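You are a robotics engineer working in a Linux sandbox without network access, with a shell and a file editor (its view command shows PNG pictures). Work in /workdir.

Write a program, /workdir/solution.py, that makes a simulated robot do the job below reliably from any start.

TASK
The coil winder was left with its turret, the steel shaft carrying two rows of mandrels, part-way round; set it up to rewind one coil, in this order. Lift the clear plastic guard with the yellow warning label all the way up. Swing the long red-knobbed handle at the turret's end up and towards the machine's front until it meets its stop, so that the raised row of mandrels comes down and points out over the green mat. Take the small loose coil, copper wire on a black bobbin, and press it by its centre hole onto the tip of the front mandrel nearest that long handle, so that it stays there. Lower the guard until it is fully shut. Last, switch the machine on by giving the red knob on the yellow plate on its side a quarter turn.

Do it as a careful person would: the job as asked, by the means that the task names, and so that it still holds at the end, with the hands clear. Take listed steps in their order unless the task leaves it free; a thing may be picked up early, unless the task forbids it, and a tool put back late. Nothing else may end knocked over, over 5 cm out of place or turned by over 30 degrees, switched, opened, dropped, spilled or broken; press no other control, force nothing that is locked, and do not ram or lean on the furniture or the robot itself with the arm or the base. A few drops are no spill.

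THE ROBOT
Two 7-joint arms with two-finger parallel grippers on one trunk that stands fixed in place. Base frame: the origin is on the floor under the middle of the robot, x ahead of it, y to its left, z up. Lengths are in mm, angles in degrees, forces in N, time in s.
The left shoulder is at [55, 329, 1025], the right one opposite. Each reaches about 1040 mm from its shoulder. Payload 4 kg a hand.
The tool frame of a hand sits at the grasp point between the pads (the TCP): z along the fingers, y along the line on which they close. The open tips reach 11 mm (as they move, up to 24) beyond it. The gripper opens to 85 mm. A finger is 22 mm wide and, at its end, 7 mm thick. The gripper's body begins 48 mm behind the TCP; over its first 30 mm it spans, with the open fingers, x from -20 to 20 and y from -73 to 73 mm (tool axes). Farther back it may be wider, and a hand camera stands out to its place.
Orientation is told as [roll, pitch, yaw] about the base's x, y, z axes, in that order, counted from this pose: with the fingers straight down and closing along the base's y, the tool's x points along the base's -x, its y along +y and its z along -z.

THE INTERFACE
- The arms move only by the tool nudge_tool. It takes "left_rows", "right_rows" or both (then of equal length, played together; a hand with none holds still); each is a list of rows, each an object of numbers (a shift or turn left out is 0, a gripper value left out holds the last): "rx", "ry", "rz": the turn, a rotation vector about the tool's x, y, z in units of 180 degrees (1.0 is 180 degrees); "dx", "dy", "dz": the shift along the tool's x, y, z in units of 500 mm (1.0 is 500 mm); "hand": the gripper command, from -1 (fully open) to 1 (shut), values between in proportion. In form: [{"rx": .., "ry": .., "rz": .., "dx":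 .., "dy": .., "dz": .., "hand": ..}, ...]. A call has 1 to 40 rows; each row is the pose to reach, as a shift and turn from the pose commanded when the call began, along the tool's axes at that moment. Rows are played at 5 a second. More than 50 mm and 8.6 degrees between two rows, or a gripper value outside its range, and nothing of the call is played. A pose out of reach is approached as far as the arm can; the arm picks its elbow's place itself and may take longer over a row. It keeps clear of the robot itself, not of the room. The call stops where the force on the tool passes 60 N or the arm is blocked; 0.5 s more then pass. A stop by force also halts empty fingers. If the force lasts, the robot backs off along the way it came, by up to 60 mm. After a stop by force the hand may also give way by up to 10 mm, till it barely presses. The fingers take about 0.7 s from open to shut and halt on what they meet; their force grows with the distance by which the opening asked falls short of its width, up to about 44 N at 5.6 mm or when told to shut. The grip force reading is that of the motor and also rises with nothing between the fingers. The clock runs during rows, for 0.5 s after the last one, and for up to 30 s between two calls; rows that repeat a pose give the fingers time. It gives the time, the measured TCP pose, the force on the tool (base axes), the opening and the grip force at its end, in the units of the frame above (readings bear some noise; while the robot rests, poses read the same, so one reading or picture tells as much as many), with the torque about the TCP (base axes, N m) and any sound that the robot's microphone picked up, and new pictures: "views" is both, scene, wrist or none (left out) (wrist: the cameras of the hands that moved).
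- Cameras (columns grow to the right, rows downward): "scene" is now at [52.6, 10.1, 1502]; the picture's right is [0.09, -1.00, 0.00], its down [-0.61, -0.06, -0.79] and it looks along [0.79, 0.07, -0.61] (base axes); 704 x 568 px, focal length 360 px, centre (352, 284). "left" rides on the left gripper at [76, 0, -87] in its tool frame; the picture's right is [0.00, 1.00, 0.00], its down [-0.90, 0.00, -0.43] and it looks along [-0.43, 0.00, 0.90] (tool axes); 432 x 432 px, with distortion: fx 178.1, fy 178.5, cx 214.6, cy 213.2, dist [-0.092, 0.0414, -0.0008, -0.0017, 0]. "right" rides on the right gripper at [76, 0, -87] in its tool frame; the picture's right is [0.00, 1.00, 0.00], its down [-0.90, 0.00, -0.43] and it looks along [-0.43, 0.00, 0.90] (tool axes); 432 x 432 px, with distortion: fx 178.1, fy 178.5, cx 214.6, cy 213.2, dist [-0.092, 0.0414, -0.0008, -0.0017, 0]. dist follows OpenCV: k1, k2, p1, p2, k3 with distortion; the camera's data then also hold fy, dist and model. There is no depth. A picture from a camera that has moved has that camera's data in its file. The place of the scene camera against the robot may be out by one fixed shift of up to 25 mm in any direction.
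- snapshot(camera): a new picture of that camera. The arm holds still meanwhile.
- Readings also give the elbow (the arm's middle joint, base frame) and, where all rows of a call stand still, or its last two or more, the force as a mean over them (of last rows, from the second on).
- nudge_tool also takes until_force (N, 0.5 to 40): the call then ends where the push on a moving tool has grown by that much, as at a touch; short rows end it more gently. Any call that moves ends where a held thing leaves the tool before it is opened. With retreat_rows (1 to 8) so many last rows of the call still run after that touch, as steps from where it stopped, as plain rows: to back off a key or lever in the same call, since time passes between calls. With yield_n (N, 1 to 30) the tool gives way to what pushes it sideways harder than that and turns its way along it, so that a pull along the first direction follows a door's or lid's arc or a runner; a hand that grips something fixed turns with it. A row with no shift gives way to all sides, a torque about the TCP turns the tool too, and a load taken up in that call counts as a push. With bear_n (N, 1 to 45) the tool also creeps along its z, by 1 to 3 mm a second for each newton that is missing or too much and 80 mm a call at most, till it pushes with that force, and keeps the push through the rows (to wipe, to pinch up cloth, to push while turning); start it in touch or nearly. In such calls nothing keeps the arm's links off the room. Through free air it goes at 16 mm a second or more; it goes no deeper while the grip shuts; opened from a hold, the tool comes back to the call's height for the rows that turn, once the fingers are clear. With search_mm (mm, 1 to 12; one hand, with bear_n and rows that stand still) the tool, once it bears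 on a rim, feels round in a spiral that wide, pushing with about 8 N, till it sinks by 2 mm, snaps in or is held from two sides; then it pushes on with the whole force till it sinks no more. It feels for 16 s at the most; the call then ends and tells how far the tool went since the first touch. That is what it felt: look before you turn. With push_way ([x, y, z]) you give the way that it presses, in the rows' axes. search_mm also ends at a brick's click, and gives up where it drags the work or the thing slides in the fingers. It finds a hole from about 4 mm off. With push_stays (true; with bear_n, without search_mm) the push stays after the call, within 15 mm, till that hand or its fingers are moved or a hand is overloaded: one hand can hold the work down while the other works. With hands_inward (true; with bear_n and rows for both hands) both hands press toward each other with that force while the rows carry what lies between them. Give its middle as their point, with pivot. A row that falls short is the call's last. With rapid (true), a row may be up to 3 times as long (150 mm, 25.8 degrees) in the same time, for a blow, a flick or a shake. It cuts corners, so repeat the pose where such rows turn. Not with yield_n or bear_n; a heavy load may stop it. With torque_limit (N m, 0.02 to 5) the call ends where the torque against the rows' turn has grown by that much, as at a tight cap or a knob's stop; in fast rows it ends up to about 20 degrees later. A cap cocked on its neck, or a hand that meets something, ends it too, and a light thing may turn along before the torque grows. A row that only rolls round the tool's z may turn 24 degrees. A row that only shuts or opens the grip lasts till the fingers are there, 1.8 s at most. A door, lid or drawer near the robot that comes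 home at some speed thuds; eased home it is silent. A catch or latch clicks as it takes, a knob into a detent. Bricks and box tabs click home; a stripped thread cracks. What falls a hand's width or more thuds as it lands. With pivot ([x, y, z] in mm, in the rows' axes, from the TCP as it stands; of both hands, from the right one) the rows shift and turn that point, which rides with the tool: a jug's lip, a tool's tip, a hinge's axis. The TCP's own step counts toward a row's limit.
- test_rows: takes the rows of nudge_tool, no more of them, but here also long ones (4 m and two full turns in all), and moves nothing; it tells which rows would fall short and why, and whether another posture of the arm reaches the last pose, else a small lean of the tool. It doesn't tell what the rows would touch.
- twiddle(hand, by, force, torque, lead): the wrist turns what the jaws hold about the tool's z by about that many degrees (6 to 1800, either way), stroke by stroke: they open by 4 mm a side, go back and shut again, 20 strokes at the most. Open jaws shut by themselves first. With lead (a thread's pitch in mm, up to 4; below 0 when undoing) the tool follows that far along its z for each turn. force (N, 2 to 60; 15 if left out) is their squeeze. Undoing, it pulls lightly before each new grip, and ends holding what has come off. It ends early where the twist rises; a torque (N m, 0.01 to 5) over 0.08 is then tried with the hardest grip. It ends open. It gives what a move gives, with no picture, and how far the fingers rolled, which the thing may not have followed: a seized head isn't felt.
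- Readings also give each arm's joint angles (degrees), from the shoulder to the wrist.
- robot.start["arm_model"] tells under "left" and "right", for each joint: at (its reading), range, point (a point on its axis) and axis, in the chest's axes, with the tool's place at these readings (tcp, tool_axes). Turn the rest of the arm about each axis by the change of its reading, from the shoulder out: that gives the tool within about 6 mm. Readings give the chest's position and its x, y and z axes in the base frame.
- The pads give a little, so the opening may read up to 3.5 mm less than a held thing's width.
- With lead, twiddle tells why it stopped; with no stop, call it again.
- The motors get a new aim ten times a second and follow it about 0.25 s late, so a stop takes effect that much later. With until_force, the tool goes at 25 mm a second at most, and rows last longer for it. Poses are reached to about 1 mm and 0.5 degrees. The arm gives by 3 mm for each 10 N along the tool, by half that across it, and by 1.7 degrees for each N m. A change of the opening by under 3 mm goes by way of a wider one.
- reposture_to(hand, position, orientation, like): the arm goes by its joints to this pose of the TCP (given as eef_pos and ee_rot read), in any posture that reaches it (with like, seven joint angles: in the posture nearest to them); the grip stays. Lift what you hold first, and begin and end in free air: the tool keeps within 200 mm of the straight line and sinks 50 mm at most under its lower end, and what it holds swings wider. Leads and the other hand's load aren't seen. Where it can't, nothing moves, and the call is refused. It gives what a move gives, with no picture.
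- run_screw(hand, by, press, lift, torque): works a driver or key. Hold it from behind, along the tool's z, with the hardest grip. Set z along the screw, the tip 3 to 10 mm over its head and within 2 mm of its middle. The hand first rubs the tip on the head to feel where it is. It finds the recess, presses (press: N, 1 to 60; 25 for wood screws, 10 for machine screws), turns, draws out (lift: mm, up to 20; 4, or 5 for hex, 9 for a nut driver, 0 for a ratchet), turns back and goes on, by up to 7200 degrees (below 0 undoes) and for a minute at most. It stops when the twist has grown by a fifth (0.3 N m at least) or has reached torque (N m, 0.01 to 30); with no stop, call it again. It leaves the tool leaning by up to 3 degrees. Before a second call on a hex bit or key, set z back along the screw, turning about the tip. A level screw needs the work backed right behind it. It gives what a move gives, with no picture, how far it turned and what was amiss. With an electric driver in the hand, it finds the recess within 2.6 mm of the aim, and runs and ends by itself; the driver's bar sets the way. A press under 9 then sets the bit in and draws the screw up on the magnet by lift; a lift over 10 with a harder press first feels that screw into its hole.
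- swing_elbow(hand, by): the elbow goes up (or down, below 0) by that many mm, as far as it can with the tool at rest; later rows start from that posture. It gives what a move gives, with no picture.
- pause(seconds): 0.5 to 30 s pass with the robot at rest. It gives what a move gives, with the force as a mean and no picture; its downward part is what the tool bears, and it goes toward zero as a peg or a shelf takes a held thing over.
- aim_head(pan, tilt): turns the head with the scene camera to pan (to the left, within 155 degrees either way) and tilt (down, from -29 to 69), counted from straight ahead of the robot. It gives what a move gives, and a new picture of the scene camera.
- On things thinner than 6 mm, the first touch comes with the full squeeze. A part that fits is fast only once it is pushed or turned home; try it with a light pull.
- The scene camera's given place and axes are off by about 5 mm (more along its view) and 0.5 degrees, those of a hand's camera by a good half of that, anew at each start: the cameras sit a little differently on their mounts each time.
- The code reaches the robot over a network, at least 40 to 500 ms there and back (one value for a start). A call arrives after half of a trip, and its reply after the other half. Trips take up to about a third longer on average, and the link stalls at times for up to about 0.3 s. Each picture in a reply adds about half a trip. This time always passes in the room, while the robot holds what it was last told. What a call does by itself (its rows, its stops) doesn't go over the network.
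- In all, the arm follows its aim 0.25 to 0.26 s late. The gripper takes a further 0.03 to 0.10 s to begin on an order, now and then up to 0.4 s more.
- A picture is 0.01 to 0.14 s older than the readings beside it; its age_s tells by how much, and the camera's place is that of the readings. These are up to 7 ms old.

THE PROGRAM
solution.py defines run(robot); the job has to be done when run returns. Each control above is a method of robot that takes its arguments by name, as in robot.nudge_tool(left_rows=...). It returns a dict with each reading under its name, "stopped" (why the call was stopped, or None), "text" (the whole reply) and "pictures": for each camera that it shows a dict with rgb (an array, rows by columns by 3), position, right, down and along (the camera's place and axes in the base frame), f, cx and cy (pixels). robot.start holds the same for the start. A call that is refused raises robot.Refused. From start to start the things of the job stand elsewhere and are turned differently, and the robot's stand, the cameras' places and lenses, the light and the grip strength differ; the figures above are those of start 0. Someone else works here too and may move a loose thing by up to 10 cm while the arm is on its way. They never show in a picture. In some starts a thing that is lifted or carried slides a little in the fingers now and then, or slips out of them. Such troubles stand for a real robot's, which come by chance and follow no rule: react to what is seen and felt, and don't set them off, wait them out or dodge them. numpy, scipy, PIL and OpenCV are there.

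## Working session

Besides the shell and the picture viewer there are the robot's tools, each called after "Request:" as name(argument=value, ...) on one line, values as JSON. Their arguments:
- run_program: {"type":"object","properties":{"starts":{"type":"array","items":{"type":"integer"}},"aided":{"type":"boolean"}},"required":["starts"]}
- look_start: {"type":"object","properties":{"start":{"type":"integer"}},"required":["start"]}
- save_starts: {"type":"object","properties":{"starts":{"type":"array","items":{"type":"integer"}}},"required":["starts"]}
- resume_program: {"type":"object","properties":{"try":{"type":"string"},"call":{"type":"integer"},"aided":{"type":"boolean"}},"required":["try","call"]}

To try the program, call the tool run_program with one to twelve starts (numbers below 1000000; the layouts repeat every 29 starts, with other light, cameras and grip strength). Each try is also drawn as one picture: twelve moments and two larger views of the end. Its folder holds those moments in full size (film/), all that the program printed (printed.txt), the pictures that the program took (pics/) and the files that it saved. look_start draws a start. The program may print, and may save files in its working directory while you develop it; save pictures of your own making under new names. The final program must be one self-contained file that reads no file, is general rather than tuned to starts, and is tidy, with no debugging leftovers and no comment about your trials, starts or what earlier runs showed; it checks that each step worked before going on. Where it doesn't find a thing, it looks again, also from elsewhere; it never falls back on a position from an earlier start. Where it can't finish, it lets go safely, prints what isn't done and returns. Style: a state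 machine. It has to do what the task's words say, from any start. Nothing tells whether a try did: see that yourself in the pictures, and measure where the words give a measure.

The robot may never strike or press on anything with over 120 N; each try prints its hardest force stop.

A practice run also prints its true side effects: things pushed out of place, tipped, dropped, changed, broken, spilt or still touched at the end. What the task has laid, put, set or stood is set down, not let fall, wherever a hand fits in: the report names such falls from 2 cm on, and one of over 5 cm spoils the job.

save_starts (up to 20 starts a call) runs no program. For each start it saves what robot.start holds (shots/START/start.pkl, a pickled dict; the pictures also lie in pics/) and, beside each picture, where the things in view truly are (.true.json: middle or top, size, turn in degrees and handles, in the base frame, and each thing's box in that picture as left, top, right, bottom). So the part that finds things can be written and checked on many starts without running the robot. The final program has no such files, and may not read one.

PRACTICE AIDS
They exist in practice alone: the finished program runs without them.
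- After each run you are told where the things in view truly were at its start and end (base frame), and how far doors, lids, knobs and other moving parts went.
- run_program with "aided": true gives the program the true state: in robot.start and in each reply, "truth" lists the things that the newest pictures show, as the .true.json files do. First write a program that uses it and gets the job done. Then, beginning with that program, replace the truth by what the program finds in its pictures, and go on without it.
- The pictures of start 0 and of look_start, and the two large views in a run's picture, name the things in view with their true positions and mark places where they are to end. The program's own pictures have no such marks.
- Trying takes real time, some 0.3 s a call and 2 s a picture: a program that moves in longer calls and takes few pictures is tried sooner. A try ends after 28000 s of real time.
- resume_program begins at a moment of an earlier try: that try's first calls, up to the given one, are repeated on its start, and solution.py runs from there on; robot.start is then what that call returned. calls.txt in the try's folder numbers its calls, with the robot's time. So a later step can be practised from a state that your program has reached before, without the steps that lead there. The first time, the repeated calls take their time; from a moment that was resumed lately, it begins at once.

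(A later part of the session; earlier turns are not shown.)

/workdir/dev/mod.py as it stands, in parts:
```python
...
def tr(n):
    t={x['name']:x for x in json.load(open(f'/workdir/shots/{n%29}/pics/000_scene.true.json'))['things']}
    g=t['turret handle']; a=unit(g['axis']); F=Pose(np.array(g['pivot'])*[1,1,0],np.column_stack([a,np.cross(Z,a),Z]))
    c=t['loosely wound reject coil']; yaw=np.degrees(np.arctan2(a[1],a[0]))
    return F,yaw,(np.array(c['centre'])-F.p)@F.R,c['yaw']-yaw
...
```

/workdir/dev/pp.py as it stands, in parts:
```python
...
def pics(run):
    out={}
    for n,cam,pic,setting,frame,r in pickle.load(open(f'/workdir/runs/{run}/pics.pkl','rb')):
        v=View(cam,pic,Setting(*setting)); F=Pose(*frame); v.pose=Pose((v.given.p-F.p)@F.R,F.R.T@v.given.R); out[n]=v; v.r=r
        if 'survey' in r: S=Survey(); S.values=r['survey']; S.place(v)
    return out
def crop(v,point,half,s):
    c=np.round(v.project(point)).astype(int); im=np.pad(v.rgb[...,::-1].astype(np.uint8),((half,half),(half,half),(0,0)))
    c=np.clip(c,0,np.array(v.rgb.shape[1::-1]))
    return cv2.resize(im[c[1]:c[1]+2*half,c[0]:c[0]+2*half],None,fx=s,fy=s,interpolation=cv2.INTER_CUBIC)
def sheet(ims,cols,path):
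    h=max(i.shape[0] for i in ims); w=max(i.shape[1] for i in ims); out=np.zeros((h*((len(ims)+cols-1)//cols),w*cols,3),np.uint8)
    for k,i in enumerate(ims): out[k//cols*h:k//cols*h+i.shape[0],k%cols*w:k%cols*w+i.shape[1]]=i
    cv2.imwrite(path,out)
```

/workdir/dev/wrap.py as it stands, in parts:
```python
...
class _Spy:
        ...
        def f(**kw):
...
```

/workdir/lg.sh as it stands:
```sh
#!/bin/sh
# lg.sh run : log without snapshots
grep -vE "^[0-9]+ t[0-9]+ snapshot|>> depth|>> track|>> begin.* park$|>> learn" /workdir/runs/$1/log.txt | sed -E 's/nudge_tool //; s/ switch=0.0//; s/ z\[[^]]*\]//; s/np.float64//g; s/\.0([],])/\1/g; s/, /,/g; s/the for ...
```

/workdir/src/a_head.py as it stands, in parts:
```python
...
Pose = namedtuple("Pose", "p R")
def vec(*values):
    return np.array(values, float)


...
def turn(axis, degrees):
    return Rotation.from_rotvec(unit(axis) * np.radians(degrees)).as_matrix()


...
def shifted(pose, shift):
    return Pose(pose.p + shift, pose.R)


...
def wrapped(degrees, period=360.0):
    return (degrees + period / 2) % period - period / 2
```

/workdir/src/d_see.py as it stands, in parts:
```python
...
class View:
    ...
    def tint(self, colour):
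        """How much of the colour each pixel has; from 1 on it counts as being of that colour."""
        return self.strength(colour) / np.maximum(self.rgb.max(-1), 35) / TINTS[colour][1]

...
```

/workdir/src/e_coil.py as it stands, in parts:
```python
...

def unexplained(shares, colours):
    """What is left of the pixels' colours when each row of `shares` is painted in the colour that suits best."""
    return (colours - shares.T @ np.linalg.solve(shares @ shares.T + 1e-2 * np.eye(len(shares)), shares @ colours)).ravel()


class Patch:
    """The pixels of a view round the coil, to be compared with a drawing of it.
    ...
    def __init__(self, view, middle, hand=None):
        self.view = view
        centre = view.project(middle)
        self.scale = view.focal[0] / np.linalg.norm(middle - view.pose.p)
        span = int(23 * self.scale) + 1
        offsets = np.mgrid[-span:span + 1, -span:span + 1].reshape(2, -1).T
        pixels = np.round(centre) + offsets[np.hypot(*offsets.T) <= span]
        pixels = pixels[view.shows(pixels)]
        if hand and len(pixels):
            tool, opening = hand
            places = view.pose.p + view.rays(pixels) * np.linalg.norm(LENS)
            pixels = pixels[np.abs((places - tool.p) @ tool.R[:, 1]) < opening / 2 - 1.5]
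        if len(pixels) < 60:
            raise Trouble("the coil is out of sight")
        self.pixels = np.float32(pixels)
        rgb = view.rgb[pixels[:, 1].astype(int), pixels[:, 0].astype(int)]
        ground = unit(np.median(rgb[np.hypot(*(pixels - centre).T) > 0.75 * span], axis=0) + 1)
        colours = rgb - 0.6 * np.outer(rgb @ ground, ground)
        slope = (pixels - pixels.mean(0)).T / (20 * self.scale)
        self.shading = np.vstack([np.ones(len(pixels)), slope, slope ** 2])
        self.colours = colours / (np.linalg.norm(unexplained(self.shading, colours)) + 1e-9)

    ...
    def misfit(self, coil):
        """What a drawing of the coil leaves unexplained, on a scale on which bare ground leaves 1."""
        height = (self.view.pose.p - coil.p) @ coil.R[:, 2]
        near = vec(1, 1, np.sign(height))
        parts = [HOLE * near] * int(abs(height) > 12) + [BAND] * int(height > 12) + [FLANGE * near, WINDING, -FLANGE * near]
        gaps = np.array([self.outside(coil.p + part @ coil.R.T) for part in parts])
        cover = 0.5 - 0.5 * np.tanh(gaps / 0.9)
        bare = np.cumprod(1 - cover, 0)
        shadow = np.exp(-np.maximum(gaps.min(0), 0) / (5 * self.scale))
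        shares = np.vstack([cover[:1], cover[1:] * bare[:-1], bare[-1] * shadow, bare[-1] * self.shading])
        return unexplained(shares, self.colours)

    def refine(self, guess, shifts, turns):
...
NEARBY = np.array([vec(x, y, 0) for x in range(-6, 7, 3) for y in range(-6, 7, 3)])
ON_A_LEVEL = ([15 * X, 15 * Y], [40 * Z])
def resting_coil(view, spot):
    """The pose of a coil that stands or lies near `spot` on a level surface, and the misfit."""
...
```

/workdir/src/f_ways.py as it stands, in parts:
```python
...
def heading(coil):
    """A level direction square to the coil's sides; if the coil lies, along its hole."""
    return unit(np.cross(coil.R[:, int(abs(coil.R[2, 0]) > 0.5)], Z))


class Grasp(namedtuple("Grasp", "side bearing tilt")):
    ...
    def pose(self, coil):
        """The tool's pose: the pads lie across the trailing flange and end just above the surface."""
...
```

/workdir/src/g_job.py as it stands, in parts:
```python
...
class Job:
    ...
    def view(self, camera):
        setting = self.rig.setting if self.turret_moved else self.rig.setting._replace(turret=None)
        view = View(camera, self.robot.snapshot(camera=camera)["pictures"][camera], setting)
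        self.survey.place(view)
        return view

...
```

```bash
cd /workdir; for r in 025_start24 025_start25 025_start27; do echo == $r; ./lg.sh $r 190 | sed -n '/slipped/,$p' | grep -vE "travel.*p\[-(8|7|1[01])" | head -28 | sed -E 's/guard=[0-9.]* handle=[-0-9.]*//'; done
```

```text
== 025_start24
  !! take_coil: the coil slipped out of the fingers
  >> gauge (0.0s) coil None ['s'] each [None]
  >> coil_spots (0.1s) [[-206,276,710]]
86 t251 left rows2 p[-807.4,612.9,1174.9] F[-0.1,1,-0.5] T[0.02,-0,0.02] w43.7   coil=[-209.9,268.3,723],154,90
88 t259 travel left ok calls 2 routes 1 cpu 0 wanted 32 gap 36 ease 83 p[-309,297,774] q[-22,68,19,126,50,-89,31]
  >> begin (0.4s) Move #1 left  merit 35.6 
  >> coil_spots (0.1s) [[-212,272,710],[-248,102,800],[-116,196,710]]
  >> fit (0.7s) [-210.3,269.3,721.7] x[-0.89,0.46,0] misfit 0.68
  >> fit (0.7s) [-211.9,268.7,722.8] x[0,0,-1] misfit 0.66
93 t277 travel left ok calls 4 routes 1 cpu 1 wanted 32 gap 38 ease 75 p[-251,365,780] q[-27,72,31,75,90,-92,-83]
  >> begin (0.6s) Move #0 left  merit 37.8 
  >> coil_spots (0.1s) [[-210,268,710],[-290,114,800],[84,94,800]]
  >> fit (0.6s) [-210.1,266.9,721.7] x[0.92,-0.39,0] misfit 0.41
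  >> fit (0.6s) [-210.1,266.9,721.7] x[0.92,-0.39,0] misfit 0.41
  >> find_coil (4.8s) ======== -> TAKE_COIL
99 t302 travel left ok calls 2 routes 1 cpu 1 wanted 32 gap 19 ease 47 p[-268,303,795] q[4,61,54,110,72,-78,-43]
  >> begin (4.7s) Shift #86  Shift(grasp=Grasp(side='left',bearing=(83.2198938916131),tilt=45),place=(-300,330)) merit 19.2 
  >> fit (0.0s) [-210.9,269,721.7] x[0.89,-0.45,0] misfit 0.50
  !! track: the coil is no longer where it was
  !! take_coil: the coil is no longer where it was
  >> gauge (0.0s) coil None ['s'] each [None]
  >> coil_spots (0.1s) [[-206,276,710]]
106 t320 travel left ok calls 3 routes 1 cpu 0 wanted 32 gap 36 ease 76 p[-309,297,772] q[-20,68,22,126,50,-92,30]
  >> begin (0.4s) Move #1 left  merit 35.6 
  >> coil_spots (0.1s) [[-214,270,710],[-248,102,800],[-120,204,710],[-102,178,710]]
  >> fit (0.6s) [-211.8,268.5,722.8] x[-0,-0,-1] misfit 0.65
  >> fit (0.6s) [-212,268.5,722.8] x[-0,-0,-1] misfit 0.65
109 t329 travel left ok calls 2 routes 1 cpu 0 wanted 32 gap 38 ease 88 p[-250,367,779] q[-30,71,24,74,94,-88,-84]
== 025_start25
  !! take_coil: the coil slipped out of the fingers
  >> gauge (0.0s) coil None ['s'] each [None]
  >> coil_spots (0.1s) [[-292,226,710]]
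87 t228 left rows2 p[-808,613.1,1175.8] F[0,0.8,1.1] T[0.03,-0.02,0.02] w44.1   coil=[-290.2,226.4,719],148,180
91 t242 travel left ok calls 4 routes 1 cpu 1 wanted 27 gap 36 ease 25 p[-397,248,772] q[-33,74,8,142,-127,96,-123]
  >> begin (1.1s) Move #1 left  merit 35.6 
  >> coil_spots (0.1s) [[-292,226,710]]
  >> fit (0.7s) [-290.9,226.9,719.5] x[-0.84,0.55,0] misfit 0.20
  >> fit (0.7s) [-290.9,226.9,719.5] x[-0.86,0.51,0] misfit 0.19
  >> find_coil (3.4s) ======== -> TAKE_COIL
96 t259 travel left ok calls 4 routes 1 cpu 1 wanted 32 gap 18 ease 42 p[-338,256,796] q[-8,48,29,125,-108,60,156]
  >> begin (1.1s) Delivery #0  Delivery(grasp=Grasp(side='left',bearing=270,tilt=45),roll=array([0.,0.,1.])) merit 18.4 
  >> fit (0.0s) [-290.3,227.1,719.5] x[-0.85,0.52,0] misfit 0.33
98 t262 left rows9 p[-298.3,229.3,746.6] F[0.1,-0.8,-0.4] T[0.03,-0.02,0] w44.1   coil=[-290.2,226.4,719],148,180
  >> fit (0.0s) [-290.5,227.5,719.5] x[-0.88,0.47,0] misfit 0.47
  !! track: the coil is no longer where it was
100 t264 left rows9 p[-338.6,256.2,797.7] F[-0.2,0,-0.6] T[-0.01,0.04,-0.01] w44.1   coil=[-290.2,226.4,719],148,180
  !! take_coil: the coil is no longer where it was
  >> gauge (0.0s) coil None ['s'] each [None]
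  >> coil_spots (0.1s) [[-294,224,710]]
108 t290 travel left ok calls 5 routes 1 cpu 1 wanted 25 gap 36 ease 23 p[-397,245,773] q[-38,73,2,142,-128,91,-119]
  >> begin (0.7s) Move #1 left  merit 32.7 
  >> coil_spots (0.1s) [[-294,226,710],[-134,88,800]]
  >> fit (0.6s) [-290.8,226.9,719.5] x[-0.86,0.5,0] misfit 0.21
  >> fit (0.6s) [-290.8,226.9,719.5] x[-0.85,0.52,0] misfit 0.19
  >> find_coil (2.7s) ======== -> TAKE_COIL
113 t308 travel left ok calls 4 routes 1 cpu 1 wanted 32 gap 18 ease 52 p[-339,259,796] q[-3,50,38,125,-108,66,154]
  >> begin (1.1s) Delivery #0  Delivery(grasp=Grasp(side='left',bearing=270,tilt=45),roll=array([0.,0.,1.])) merit 18.4 
== 025_start27
  !! take_coil: the coil slipped out of the fingers
  >> gauge (0.0s) coil None ['s'] each [None]
  >> coil_spots (0.1s) [[-328,340,710]]
82 t193 left rows2 p[-857,713.1,1174.7] F[0.2,-0.2,0] T[-0,-0.03,0] w44.3   coil=[-320,343.1,722],34,90
85 t202 travel left ok calls 3 routes 1 cpu 0 wanted 32 gap 38 ease 55 p[-430,362,773] q[-73,84,-39,137,-141,50,-87]
  >> begin (0.5s) Move #1 left  merit 38.3 
  >> coil_spots (0.1s) [[-322,344,710],[-266,106,800],[144,132,800]]
  >> fit (0.6s) [-321.7,344.6,721.7] x[-0.84,-0.55,0] misfit 0.47
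  >> fit (0.6s) [-321.7,344.6,721.7] x[-0.84,-0.55,0] misfit 0.47
89 t215 travel left ok calls 3 routes 1 cpu 1 wanted 32 gap 49 ease 99 p[-373,418,792] q[-66,62,-42,104,-33,25,44]
  >> begin (0.6s) Move #2 left  merit 48.6 
  >> coil_spots (0.1s) [[-318,342,710],[-230,120,800],[188,154,800]]
  >> fit (0.7s) [-318.8,342.7,719.5] x[0.89,0.46,0] misfit 0.60
  >> fit (0.6s) [-320.7,343.7,721.7] x[-0.84,-0.55,0] misfit 0.22
  >> find_coil (4.7s) ======== -> TAKE_COIL
92 t223 travel left ok calls 2 routes 1 cpu 1 wanted 32 gap 19 ease 32 p[-358,400,797] q[-64,67,-52,94,3,34,90]
  >> begin (1.0s) Delivery #1  Delivery(grasp=Grasp(side='left',bearing=180,tilt=45),roll=array([-0.,-0.,-1.])) merit 19.2 
  >> fit (0.0s) [-321.2,344.8,721.7] x[-0.83,-0.56,0] misfit 0.39
94 t225 left rows9 p[-331.1,359.9,747.5] F[0.2,-0.1,0.2] T[0.02,-0,0] w44.3   coil=[-320,343.1,722],34,90
  >> fit (0.1s) [-321.2,344.4,721.7] x[-0.83,-0.56,0] misfit 0.56
  !! track: the coil is no longer where it was
96 t228 left rows9 p[-358.6,399.4,796.4] F[1.1,-0.6,0.8] T[-0,-0.01,0.02] w44.3   coil=[-320,343.1,722],34,90
  !! take_coil: the coil is no longer where it was
  >> gauge (0.0s) coil None ['s'] each [None]
  >> coil_spots (0.1s) [[-328,340,710]]
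104 t251 travel left ok calls 3 routes 1 cpu 0 wanted 32 gap 38 ease 52 p[-430,360,772] q[-81,93,-50,137,-154,42,-67]
  >> begin (0.5s) Move #1 left  merit 38.3 
  >> coil_spots (0.1s) [[-322,344,710],[-266,106,800]]
```

```bash
cd /workdir; cat dev/pp.py; cat dev/t_reg.py
```

```text
# helpers for pictures of a run
exec(open('/workdir/dev/mod.py').read())
import sys
def pics(run):
    out={}
    for n,cam,pic,setting,frame,r in pickle.load(open(f'/workdir/runs/{run}/pics.pkl','rb')):
        v=View(cam,pic,Setting(*setting)); F=Pose(*frame); v.pose=Pose((v.given.p-F.p)@F.R,F.R.T@v.given.R); out[n]=v; v.r=r
        if 'survey' in r: S=Survey(); S.values=r['survey']; S.place(v)
    return out
def crop(v,point,half,s):
    c=np.round(v.project(point)).astype(int); im=np.pad(v.rgb[...,::-1].astype(np.uint8),((half,half),(half,half),(0,0)))
    c=np.clip(c,0,np.array(v.rgb.shape[1::-1]))
    return cv2.resize(im[c[1]:c[1]+2*half,c[0]:c[0]+2*half],None,fx=s,fy=s,interpolation=cv2.INTER_CUBIC)
def sheet(ims,cols,path):
    h=max(i.shape[0] for i in ims); w=max(i.shape[1] for i in ims); out=np.zeros((h*((len(ims)+cols-1)//cols),w*cols,3),np.uint8)
    for k,i in enumerate(ims): out[k//cols*h:k//cols*h+i.shape[0],k%cols*w:k%cols*w+i.shape[1]]=i
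    cv2.imwrite(path,out)
exec(open('/workdir/dev/pp.py').read())
src=open('/workdir/src/e_coil.py').read().replace('return [spot for _, spot in sorted(spots, key=lambda pair: -pair[0])]','return sorted(spots, key=lambda pair: -pair[0])').replace('def coil_spots','def scored')
exec(src)
for run in sys.argv[1:]:
    P=pics(run); n0=int(run.split('start')[1]); F=tr(n0)[0]; s=st(n0%29); ch={k:Chain(s,k) for k in SIDES}
    for n,v in P.items():
        if v.setting.guard<90 or v.setting.turret>5 or v.r.get('held'): continue
        T=v.r.get('truth'); T=(T['things'] if isinstance(T,dict) else T) or []
        c=[t for t in T if 'reject' in t['name']]; true=(np.array(c[0]['centre'])-F.p)@F.R if c else None
        if true is not None and true[2]>900: continue
        G=Survey(); G.values=v.r['survey']; fr=G.frame
        B=[ch[k].balls(v.r['joints'][k],v.r['widths'][k]) for k in SIDES]; sph=((np.vstack([b[0] for b in B])-fr.p)@fr.R,np.concatenate([b[1] for b in B]))
        out=[]
        for sc,p in scored(v,sph)[:3]:
            cu=v.fill("copper", p+10*Z + 12 * GLOBE[:400]); ok=true is not None and np.linalg.norm((p-true)[:2])<20
            t=f"{'T' if ok else 'f'} {sc:.2f} cu {cu:.2f}"
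            if ok and v.camera!='scene':
                coil,m=resting_coil(v,p); t+=f" off {(p-true)[:2].round()} err {(coil.p-true).round(1)} up {coil.R[2,2]:.0f} yaw {wrapped(np.degrees(np.arctan2(*coil.R[1::-1,0]))-c[0]['yaw']+tr(n0)[1],90):.0f} m {m:.2f}"
            out.append(t)
        d=None if true is None else v.pose.p-true
        print(run,n,v.camera,'' if d is None else f'd {np.linalg.norm(d):.0f} el {np.degrees(np.arcsin(unit(d)[2])):.0f}',' | '.join(out),flush=True)
```

```bash
cd /workdir; cat > dev/v_drop.py <<'E'
exec(open('/workdir/dev/pp.py').read())
ims=[]
for run,ns,p in (('025_start24',(89,94,100),(-210,268,722)),('025_start25',(92,97,99),(-290,226.5,719)),('025_start27',(86,90,93,95),(-320,343,722)),('024_start47',(76,82,84),(-300,263,719))):
    P=pics(run)
    for n in ns:
        v=P[n]; d=np.linalg.norm(v.pose.p-p); h=int(26*178/d); im=crop(v,vec(*p),h,300/(2*h)); cv2.putText(im,f'{run[-2:]} {n}',(3,14),0,.5,(255,255,255)); ims.append(im)
sheet(ims,5,'/workdir/v/drop.png')
E
python3 dev/v_drop.py
```

```text
(no output)
```

View /workdir/v/drop.png

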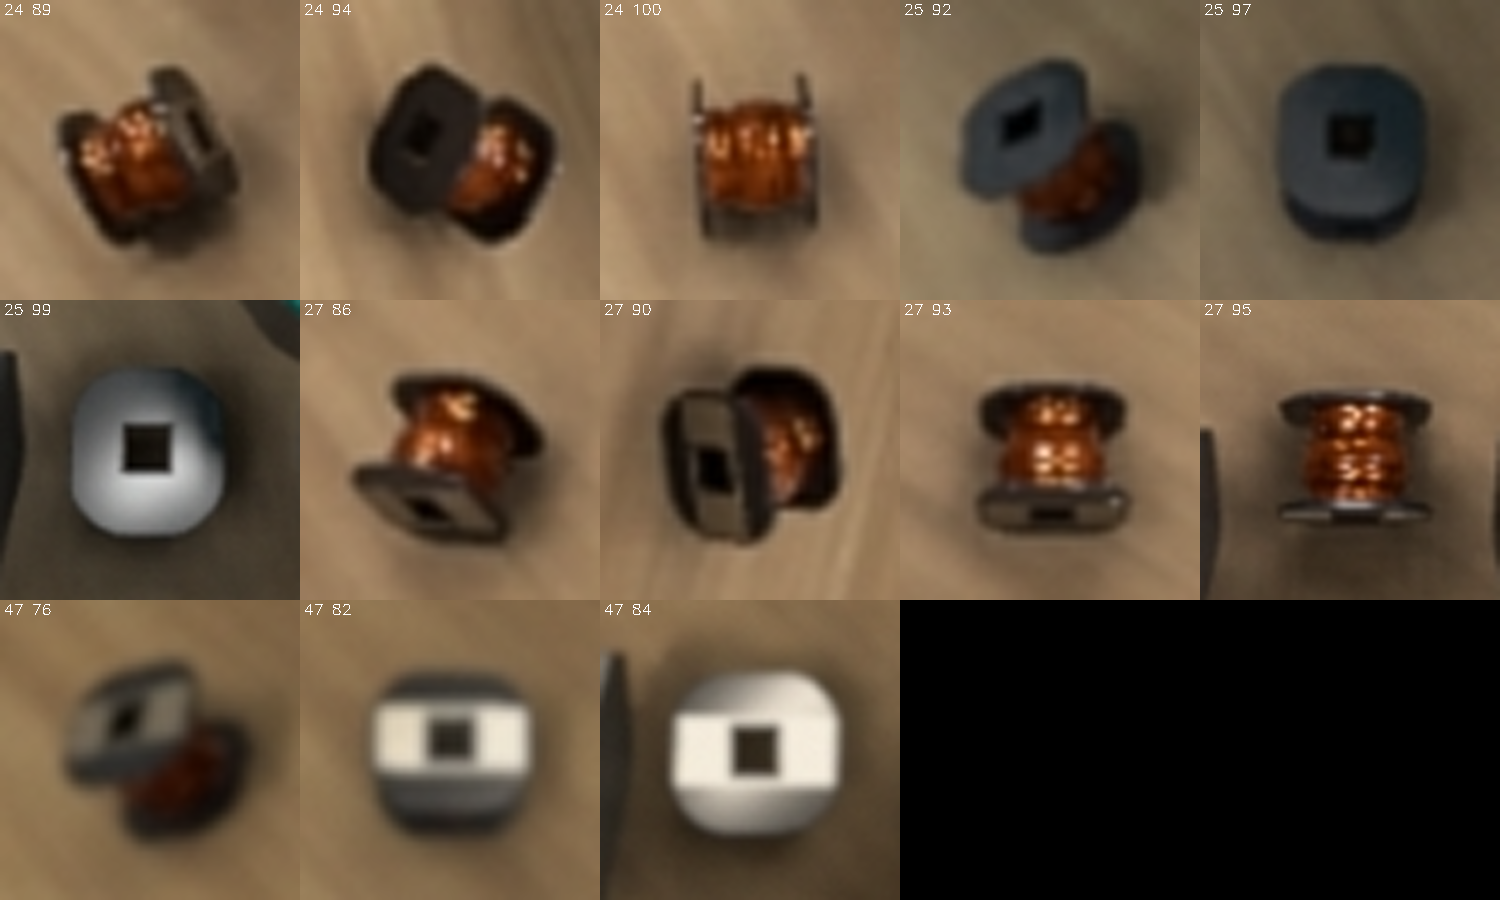

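```bash
cd /workdir; cat > dev/t_mis.py <<'E'
exec(open('/workdir/dev/pp.py').read())
import re
rnd=np.random.default_rng(0)
for run in sys.argv[1:]:
    P=pics(run); n0=int(run.split('start')[1]); F,yaw=tr(n0)[:2]; done=0
    for n,v in P.items():
        if v.camera=='scene' or v.setting.guard<90 or v.setting.turret>5 or v.r.get('held'): continue
        T=v.r.get('truth'); T=(T['things'] if isinstance(T,dict) else T) or []
        c=[t for t in T if 'reject' in t['name']]
        if not c: continue
        c=c[0]; true=(np.array(c['centre'])-F.p)@F.R; d=np.linalg.norm(v.pose.p-true)
        if true[2]>850 or d>300: continue
        if run[:3]=='025' and n<84 and c.get('tilt',0)==0: continue
        done+=1
        if done>7: break
        tool=Pose(*v.r['tools'][v.camera]); out=f"{run} {n} tilt {c.get('tilt')} d {d:.0f} "
        tracking=v.r['coil'] is not None and d<195 and np.linalg.norm(v.r['coil'][0]-true)<12
        def fit(off):
            if tracking:
                g=shifted(Pose(*v.r['coil']),off)
                return Patch(v,g.p,(tool,v.r['widths'][v.camera]) if not off.any() else None).fit([g],NEARBY,*ON_A_LEVEL)
            return resting_coil(v,vec(true[0]+3,true[1]-2,true[2]//10*10-(10 if true[2]%10<5 else 0))+off)
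        coil,m=fit(np.zeros(3))
        out+=f"{'track' if tracking else 'look '} err {(coil.p-true).round(1)} z {coil.R[:,2].round(1)} yaw {wrapped(np.degrees(np.arctan2(*heading(coil)[1::-1]))-c['yaw']+yaw,90):.0f} m {m:.2f} false"
        for _ in range(3 if tracking else 1):
            try:
                off=turn(Z,rnd.uniform(0,360))@X*rnd.uniform(22,55); f,m=fit(off); out+=f" {m:.2f}" + ('*' if np.linalg.norm(f.p-true)<12 else '')
            except Trouble: pass
        print(out,flush=True)
E
export OMP_NUM_THREADS=1; (python3 dev/t_mis.py 025_start24 025_start25 025_start27 025_start26 > v/a.txt & python3 dev/t_mis.py 018_start2 018_start3 018_start4 018_start6 018_start7 018_start8 018_start9 018_start11 017_start14 > v/b.txt; wait); cat v/a.txt v/b.txt
```

```text
025_start24 89 tilt 90 d 220 look  err [-2.  -0.3 -0.2] z [0.5 0.9 0. ] yaw -1 m 0.62 false 0.45
025_start24 94 tilt 90 d 227 look  err [-0.1 -2.1 -1.3] z [-0.4 -0.9  0. ] yaw 3 m 0.41 false 0.41*
025_start24 100 tilt 90 d 203 look  err [-2.9  0.6 -0.2] z [ 0.9 -0.4  0. ] yaw 2 m 0.42 false 0.70
025_start24 107 tilt 90 d 220 look  err [ -1.4 -19.5  -0.2] z [-0.3  1.   0. ] yaw 44 m 0.74 false 0.62
025_start24 110 tilt 90 d 228 look  err [  1.4 -16.3  -0.2] z [-0.3  1.   0. ] yaw 42 m 0.64 false 0.41
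025_start24 116 tilt 90 d 202 look  err [-2.8  0.9 -0.2] z [ 0.9 -0.4  0. ] yaw 2 m 0.50 false 0.42
025_start24 122 tilt 90 d 217 look  err [-1.4 -0.2 -0.2] z [-0.4 -0.9  0. ] yaw -0 m 0.64 false 0.55*
025_start25 92 tilt 180 d 222 look  err [-0.9 -0.1  0.5] z [0. 0. 1.] yaw 1 m 0.19 false 0.56
025_start25 97 tilt 180 d 198 look  err [-0.2  0.1  0.5] z [ 0.  0. -1.] yaw 0 m 0.33 false 0.26
025_start25 99 tilt 180 d 139 track err [-0.5  0.5  0.5] z [0. 0. 1.] yaw 4 m 0.47 false 0.62 0.63 0.69
025_start25 109 tilt 180 d 222 look  err [-0.8 -0.1  0.5] z [ 0.  0. -1.] yaw 1 m 0.19 false 0.20*
025_start25 114 tilt 180 d 199 look  err [-0.4  0.3  0.5] z [0. 0. 1.] yaw 1 m 0.33 false 0.58
025_start25 116 tilt 180 d 140 track err [-0.5  0.7  0.5] z [ 0.  0. -1.] yaw 3 m 0.50 false 0.86 0.75 0.61
025_start25 125 tilt 180 d 220 look  err [-0.6 -0.   0.5] z [ 0.  0. -1.] yaw -1 m 0.17 false 0.52
025_start27 86 tilt 90 d 233 look  err [-0.6  0.6 -0.3] z [-0.5  0.8  0. ] yaw -1 m 0.47 false 0.57
025_start27 90 tilt 90 d 225 look  err [ 0.3 -0.3 -0.3] z [-0.5  0.8  0. ] yaw -1 m 0.22 false 0.24
025_start27 93 tilt 90 d 210 look  err [-0.2  0.8 -0.3] z [-0.6  0.8  0. ] yaw -0 m 0.39 false 0.56
025_start27 95 tilt 90 d 149 track err [-0.2  0.4 -0.3] z [-0.6  0.8  0. ] yaw 0 m 0.56 false 0.87 0.65 0.91
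025_start27 105 tilt 90 d 232 look  err [  7.6 -13.5   0.8] z [-0.6  0.8  0. ] yaw 5 m 0.47 false 0.69
025_start27 110 tilt 90 d 224 look  err [ 0.3 -0.2 -0.3] z [-0.5  0.8  0. ] yaw -1 m 0.21 false 0.38
025_start27 114 tilt 90 d 210 look  err [  9.3 -13.    0.8] z [-0.6  0.8  0. ] yaw 1 m 0.44 false 0.44
025_start26 89 tilt 0 d 227 look  err [-0.6 -0.3  0.5] z [0. 0. 1.] yaw -0 m 0.09 false 0.09*
025_start26 95 tilt 0 d 200 look  err [-0.1 -0.8  0.5] z [0. 0. 1.] yaw -0 m 0.05 false 0.45
025_start26 97 tilt 0 d 145 track err [-0.1 -0.9  0.5] z [0. 0. 1.] yaw 0 m 0.16 false 0.81 0.74 0.66
018_start2 61 tilt 0 d 229 look  err [0.5 0.  0.5] z [0. 0. 1.] yaw -1 m 0.08 false 0.09*
018_start2 69 tilt 0 d 204 look  err [ 6.6 -8.1  3.8] z [-0.7  0.7  0. ] yaw -1 m 0.42 false 0.48*
018_start2 71 tilt 0 d 146 track err [-1.1 -0.7  0.5] z [0. 0. 1.] yaw 1 m 0.11 false 0.65 0.70 0.50
018_start3 66 tilt 0 d 226 look  err [-1.3 -0.6  0.5] z [0. 0. 1.] yaw -1 m 0.10 false 0.10*
018_start3 70 tilt 0 d 205 look  err [-1.1 -0.8  0.5] z [0. 0. 1.] yaw -0 m 0.05 false 0.59
018_start3 72 tilt 0 d 148 track err [-1.3 -0.9  0.5] z [0. 0. 1.] yaw -2 m 0.10 false 0.83 0.64 0.81
018_start4 57 tilt 0 d 223 look  err [0.5 0.  0.5] z [0. 0. 1.] yaw 0 m 0.10 false 0.33*
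018_start4 64 tilt 0 d 198 look  err [ 0.6 -0.4  0.5] z [0. 0. 1.] yaw -0 m 0.04 false 0.54
018_start4 66 tilt 0 d 137 track err [ 0.5 -0.4  0.5] z [0. 0. 1.] yaw 1 m 0.10 false 0.77 0.87 0.81
018_start6 62 tilt 0 d 231 look  err [-0.9  0.2  0.5] z [0. 0. 1.] yaw -0 m 0.09 false 0.08*
018_start6 66 tilt 0 d 207 look  err [-0.8 -0.   0.5] z [0. 0. 1.] yaw 0 m 0.06 false 0.50
018_start6 68 tilt 0 d 146 track err [-0.4 -0.4  0.5] z [0. 0. 1.] yaw 1 m 0.17 false 0.81 0.79 0.69
018_start7 69 tilt 0 d 229 look  err [-0.7 -0.4  0.5] z [0. 0. 1.] yaw 0 m 0.08 false 0.51
018_start7 73 tilt 0 d 205 look  err [ 0.  -0.7  0.5] z [0. 0. 1.] yaw -0 m 0.04 false 0.65
018_start7 75 tilt 0 d 144 track err [ 0.1 -0.5  0.5] z [0. 0. 1.] yaw 0 m 0.22 false 0.60 0.86 0.64
018_start8 58 tilt 0 d 233 look  err [ 0.7 -0.9  0.5] z [0. 0. 1.] yaw -0 m 0.13 false 0.27*
018_start8 62 tilt 0 d 208 look  err [-0.6 -0.4  0.5] z [0. 0. 1.] yaw -0 m 0.04 false 0.04*
018_start8 64 tilt 0 d 147 track err [-0.8 -0.9  0.5] z [0. 0. 1.] yaw -1 m 0.13 false 0.58 0.49 0.76
018_start9 62 tilt 0 d 229 look  err [-0.6 -0.7  0.5] z [0. 0. 1.] yaw -0 m 0.07 false 0.06*
018_start9 69 tilt 0 d 206 look  err [  5.4 -10.3   3.8] z [-0.4  0.9  0. ] yaw 3 m 0.45 false 0.42
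018_start9 71 tilt 0 d 148 track err [0.3 0.2 0.5] z [0. 0. 1.] yaw 1 m 0.12 false 0.71 0.83 0.70
018_start11 80 tilt 0 d 226 look  err [-1.7 -0.4  0.5] z [0. 0. 1.] yaw -0 m 0.10 false 0.55
018_start11 84 tilt 0 d 203 look  err [-1.5  0.2  0.5] z [0. 0. 1.] yaw 0 m 0.04 false 0.59
018_start11 86 tilt 0 d 143 track err [-1.7  0.2  0.5] z [0. 0. 1.] yaw -1 m 0.17 false 0.64 0.57 0.88
017_start14 64 tilt 0 d 226 look  err [-0.3 -1.   0.5] z [0. 0. 1.] yaw 1 m 0.16 false 0.54
017_start14 73 tilt 0 d 203 look  err [-0.2 -1.   0.5] z [0. 0. 1.] yaw 1 m 0.15 false 0.79
017_start14 75 tilt 0 d 146 track err [-0.8 -1.3  0.5] z [0. 0. 1.] yaw 3 m 0.21 false 0.72 0.67 0.66
017_start14 94 tilt 0 d 226 look  err [-1.1 -0.1  0.5] z [0. 0. 1.] yaw -1 m 0.11 false 0.68
017_start14 97 tilt 0 d 223 look  err [ 1.  -1.   0.5] z [0. 0. 1.] yaw 0 m 0.12 false 0.66Traceback (most recent call last):
  File "/workdir/dev/t_mis.py", line 23, in <module>
    coil,m=fit(np.zeros(3))
           ~~~^^^^^^^^^^^^^
  File "/workdir/dev/t_mis.py", line 21, in fit
    return Patch(v,g.p,(tool,v.r['widths'][v.camera]) if not off.any() else None).fit([g],NEARBY,*ON_A_LEVEL)
           ~~~~~^^^^^^^^^^^^^^^^^^^^^^^^^^^^^^^^^^^^^^^^^^^^^^^^^^^^^^^^^^^^^^^^^
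  File "/workdir/src/e_coil.py", line 80, in __init__
    raise Trouble("the coil is out of sight")
Trouble: the coil is out of sight
```

```bash
cd /workdir; cp src/e_coil.py v/e_coil_old.py; python3 - <<'E'
p='src/e_coil.py'; s=open(p).read()
s=s.replace('''        rgb = view.rgb[pixels[:, 1].astype(int), pixels[:, 0].astype(int)]
''','''        columns, rows = pixels.astype(int).T
        rgb = view.rgb[rows, columns]
        wire = ndimage.binary_closing(view.tint("copper") > 1, iterations=int(2.5 * self.scale) + 1)
        self.wire = wire[rows, columns]
        if self.wire.any():
            rgb[self.wire] = np.median(rgb[self.wire], axis=0)
''')
s=s.replace('''        shares = np.vstack([cover[:1], cover[1:] * bare[:-1], bare[-1] * shadow, bare[-1] * self.shading])
        return unexplained(shares, self.colours)
''','''        seen = np.vstack([cover[:1], cover[1:] * bare[:-1]])
        shares = np.vstack([seen, seen[-3] * self.shading[1:3], bare[-1] * shadow, bare[-1] * self.shading])
        return np.concatenate([unexplained(shares, self.colours), (seen[-2] - self.wire) / (WIRE * self.scale)])
''')
s=s.replace("def unexplained(","WIRE = float(os.environ.get('WIRE', 25))\ndef unexplained(")
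open(p,'w').write(s)
p='dev/t_mis.py'; s=open(p).read()
s=s.replace("        coil,m=fit(np.zeros(3))\n","        try: coil,m=fit(np.zeros(3))\n        except Trouble: continue\n")
open(p,'w').write(s)
E
export OMP_NUM_THREADS=1; (python3 dev/t_mis.py 025_start24 025_start25 025_start27 025_start26 > v/a.txt & python3 dev/t_mis.py 018_start2 018_start3 018_start4 018_start6 018_start7 018_start8 018_start9 018_start11 017_start14 > v/b.txt; wait); cat v/a.txt v/b.txt
```

```text
025_start24 89 tilt 90 d 220 look  err [-1.7  0.1 -0.2] z [0.5 0.9 0. ] yaw -2 m 0.52 false 0.45*
025_start24 94 tilt 90 d 227 look  err [-0.1 -2.7 -1.3] z [-0.4 -0.9  0. ] yaw 2 m 0.47 false 0.46*
025_start24 100 tilt 90 d 203 look  err [-3.4  1.1 -0.2] z [ 0.9 -0.4  0. ] yaw 1 m 0.38 false 0.74
025_start24 107 tilt 90 d 220 look  err [-1.6 -0.  -0.2] z [0.5 0.9 0. ] yaw -2 m 0.50 false 0.50*
025_start24 110 tilt 90 d 228 look  err [ 0.1 -2.8 -1.3] z [-0.4 -0.9  0. ] yaw 2 m 0.48 false 0.58
025_start24 116 tilt 90 d 202 look  err [-3.2  1.2 -0.2] z [ 0.9 -0.4  0. ] yaw 2 m 0.40 false 0.74*
025_start24 122 tilt 90 d 217 look  err [-1.4  0.2 -0.2] z [-0.5 -0.9  0. ] yaw -2 m 0.54 false 0.75*
025_start25 92 tilt 180 d 222 look  err [-0.7 -0.1  0.5] z [0. 0. 1.] yaw 5 m 0.25 false 0.25*
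025_start25 97 tilt 180 d 198 look  err [-0.4  0.3  0.5] z [ 0.  0. -1.] yaw 2 m 0.16 false 0.45
025_start25 99 tilt 180 d 139 track err [-0.3  0.4  0.5] z [0. 0. 1.] yaw 5 m 0.32 false 0.62 0.42 0.61
025_start25 109 tilt 180 d 222 look  err [-0.6 -0.   0.5] z [ 0.  0. -1.] yaw 5 m 0.24 false 0.25*
025_start25 114 tilt 180 d 199 look  err [-0.4  0.4  0.5] z [ 0.  0. -1.] yaw 2 m 0.16 false 0.72
025_start25 116 tilt 180 d 140 track err [-0.3  0.2  0.5] z [ 0.  0. -1.] yaw 2 m 0.25 false 0.60 0.75 0.58
025_start25 125 tilt 180 d 220 look  err [-0.4  0.   0.5] z [ 0.  0. -1.] yaw 2 m 0.25 false 0.57
025_start27 86 tilt 90 d 233 look  err [-0.6  0.3 -0.3] z [-0.6  0.8  0. ] yaw -0 m 0.42 false 0.81
025_start27 90 tilt 90 d 225 look  err [ 0.4 -0.6 -0.3] z [-0.5  0.8  0. ] yaw -1 m 0.23 false 0.44
025_start27 93 tilt 90 d 210 look  err [-0.   0.3 -0.3] z [-0.6  0.8  0. ] yaw -0 m 0.27 false 0.22*
025_start27 95 tilt 90 d 149 track err [-0.1 -0.  -0.3] z [-0.6  0.8  0. ] yaw -0 m 0.37 false 1.43 1.25 1.51
025_start27 105 tilt 90 d 232 look  err [-0.2  0.4 -0.3] z [-0.6  0.8  0. ] yaw -0 m 0.42 false 0.61
025_start27 110 tilt 90 d 224 look  err [ 0.5 -0.4 -0.3] z [-0.5  0.8  0. ] yaw -1 m 0.21 false 0.46
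025_start27 114 tilt 90 d 210 look  err [ 0.3  0.2 -0.3] z [-0.6  0.8  0. ] yaw -0 m 0.30 false 0.66
025_start26 89 tilt 0 d 227 look  err [-0.5 -0.3  0.5] z [0. 0. 1.] yaw -1 m 0.15 false 0.61
025_start26 95 tilt 0 d 200 look  err [-0.1 -0.7  0.5] z [0. 0. 1.] yaw -0 m 0.05 false 0.50
025_start26 97 tilt 0 d 145 track err [-0.1 -0.9  0.5] z [0. 0. 1.] yaw 0 m 0.15 false 0.72 0.71 0.68
018_start2 61 tilt 0 d 229 look  err [0.6 0.  0.5] z [0. 0. 1.] yaw -1 m 0.17 false 0.16*
018_start2 69 tilt 0 d 204 look  err [-0.7 -0.3  0.5] z [0. 0. 1.] yaw -1 m 0.15 false 0.42*
018_start2 71 tilt 0 d 146 track err [-1.2 -0.9  0.5] z [0. 0. 1.] yaw 1 m 0.09 false 0.72 0.74 0.50
018_start3 66 tilt 0 d 226 look  err [-1.2 -0.6  0.5] z [0. 0. 1.] yaw -0 m 0.15 false 0.15*
018_start3 70 tilt 0 d 205 look  err [-1.  -0.8  0.5] z [0. 0. 1.] yaw -0 m 0.05 false 0.05*
018_start3 72 tilt 0 d 148 track err [-1.2 -0.8  0.5] z [0. 0. 1.] yaw -2 m 0.08 false 0.83 0.84 0.68
018_start4 57 tilt 0 d 223 look  err [ 0.5 -0.   0.5] z [0. 0. 1.] yaw 1 m 0.16 false 0.35*
018_start4 64 tilt 0 d 198 look  err [ 0.6 -0.4  0.5] z [0. 0. 1.] yaw -0 m 0.05 false 0.36
018_start4 66 tilt 0 d 137 track err [ 0.6 -0.3  0.5] z [0. 0. 1.] yaw 1 m 0.07 false 0.76 0.83 0.73
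018_start6 62 tilt 0 d 231 look  err [-0.9  0.2  0.5] z [0. 0. 1.] yaw -0 m 0.17 false 0.16*
018_start6 66 tilt 0 d 207 look  err [-0.8 -0.   0.5] z [0. 0. 1.] yaw 0 m 0.06 false 0.59
018_start6 68 tilt 0 d 146 track err [-0.4 -0.3  0.5] z [0. 0. 1.] yaw 1 m 0.10 false 0.74 0.67 0.66
018_start7 69 tilt 0 d 229 look  err [-0.7 -0.4  0.5] z [0. 0. 1.] yaw -0 m 0.17 false 0.50
018_start7 73 tilt 0 d 205 look  err [ 0.1 -0.7  0.5] z [0. 0. 1.] yaw -0 m 0.05 false 0.28*
018_start7 75 tilt 0 d 144 track err [ 0.3 -0.7  0.5] z [0. 0. 1.] yaw 0 m 0.07 false 0.69 0.90 0.66
018_start8 58 tilt 0 d 233 look  err [ 0.8 -0.8  0.5] z [0. 0. 1.] yaw -0 m 0.20 false 0.60
018_start8 62 tilt 0 d 208 look  err [-0.5 -0.4  0.5] z [0. 0. 1.] yaw -0 m 0.05 false 0.05*
018_start8 64 tilt 0 d 147 track err [-0.5 -0.9  0.5] z [0. 0. 1.] yaw -0 m 0.03 false 0.55 0.34 0.74
018_start9 62 tilt 0 d 229 look  err [-0.5 -0.7  0.5] z [0. 0. 1.] yaw -1 m 0.16 false 0.16*
018_start9 69 tilt 0 d 206 look  err [0.4 0.1 0.5] z [0. 0. 1.] yaw -1 m 0.05 false 0.35
018_start9 71 tilt 0 d 148 track err [0.1 0.3 0.5] z [0. 0. 1.] yaw 1 m 0.09 false 0.57 0.82 0.39
018_start11 80 tilt 0 d 226 look  err [-1.7 -0.4  0.5] z [0. 0. 1.] yaw 0 m 0.18 false 0.62
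018_start11 84 tilt 0 d 203 look  err [-1.4  0.2  0.5] z [0. 0. 1.] yaw 0 m 0.04 false 0.36
018_start11 86 tilt 0 d 143 track err [-1.5  0.4  0.5] z [0. 0. 1.] yaw -1 m 0.06 false 0.63 0.59 0.88
017_start14 64 tilt 0 d 226 look  err [-0.3 -1.   0.5] z [0. 0. 1.] yaw 2 m 0.18 false 0.53
017_start14 73 tilt 0 d 203 look  err [-0.1 -0.9  0.5] z [0. 0. 1.] yaw 1 m 0.13 false 0.45
017_start14 75 tilt 0 d 146 track err [-0.7 -1.1  0.5] z [0. 0. 1.] yaw 4 m 0.15 false 0.66 0.65 0.73
017_start14 94 tilt 0 d 226 look  err [-1.1 -0.1  0.5] z [0. 0. 1.] yaw -1 m 0.19 false 0.72
017_start14 97 tilt 0 d 223 look  err [ 1.  -1.   0.5] z [0. 0. 1.] yaw 1 m 0.16 false 0.75
```

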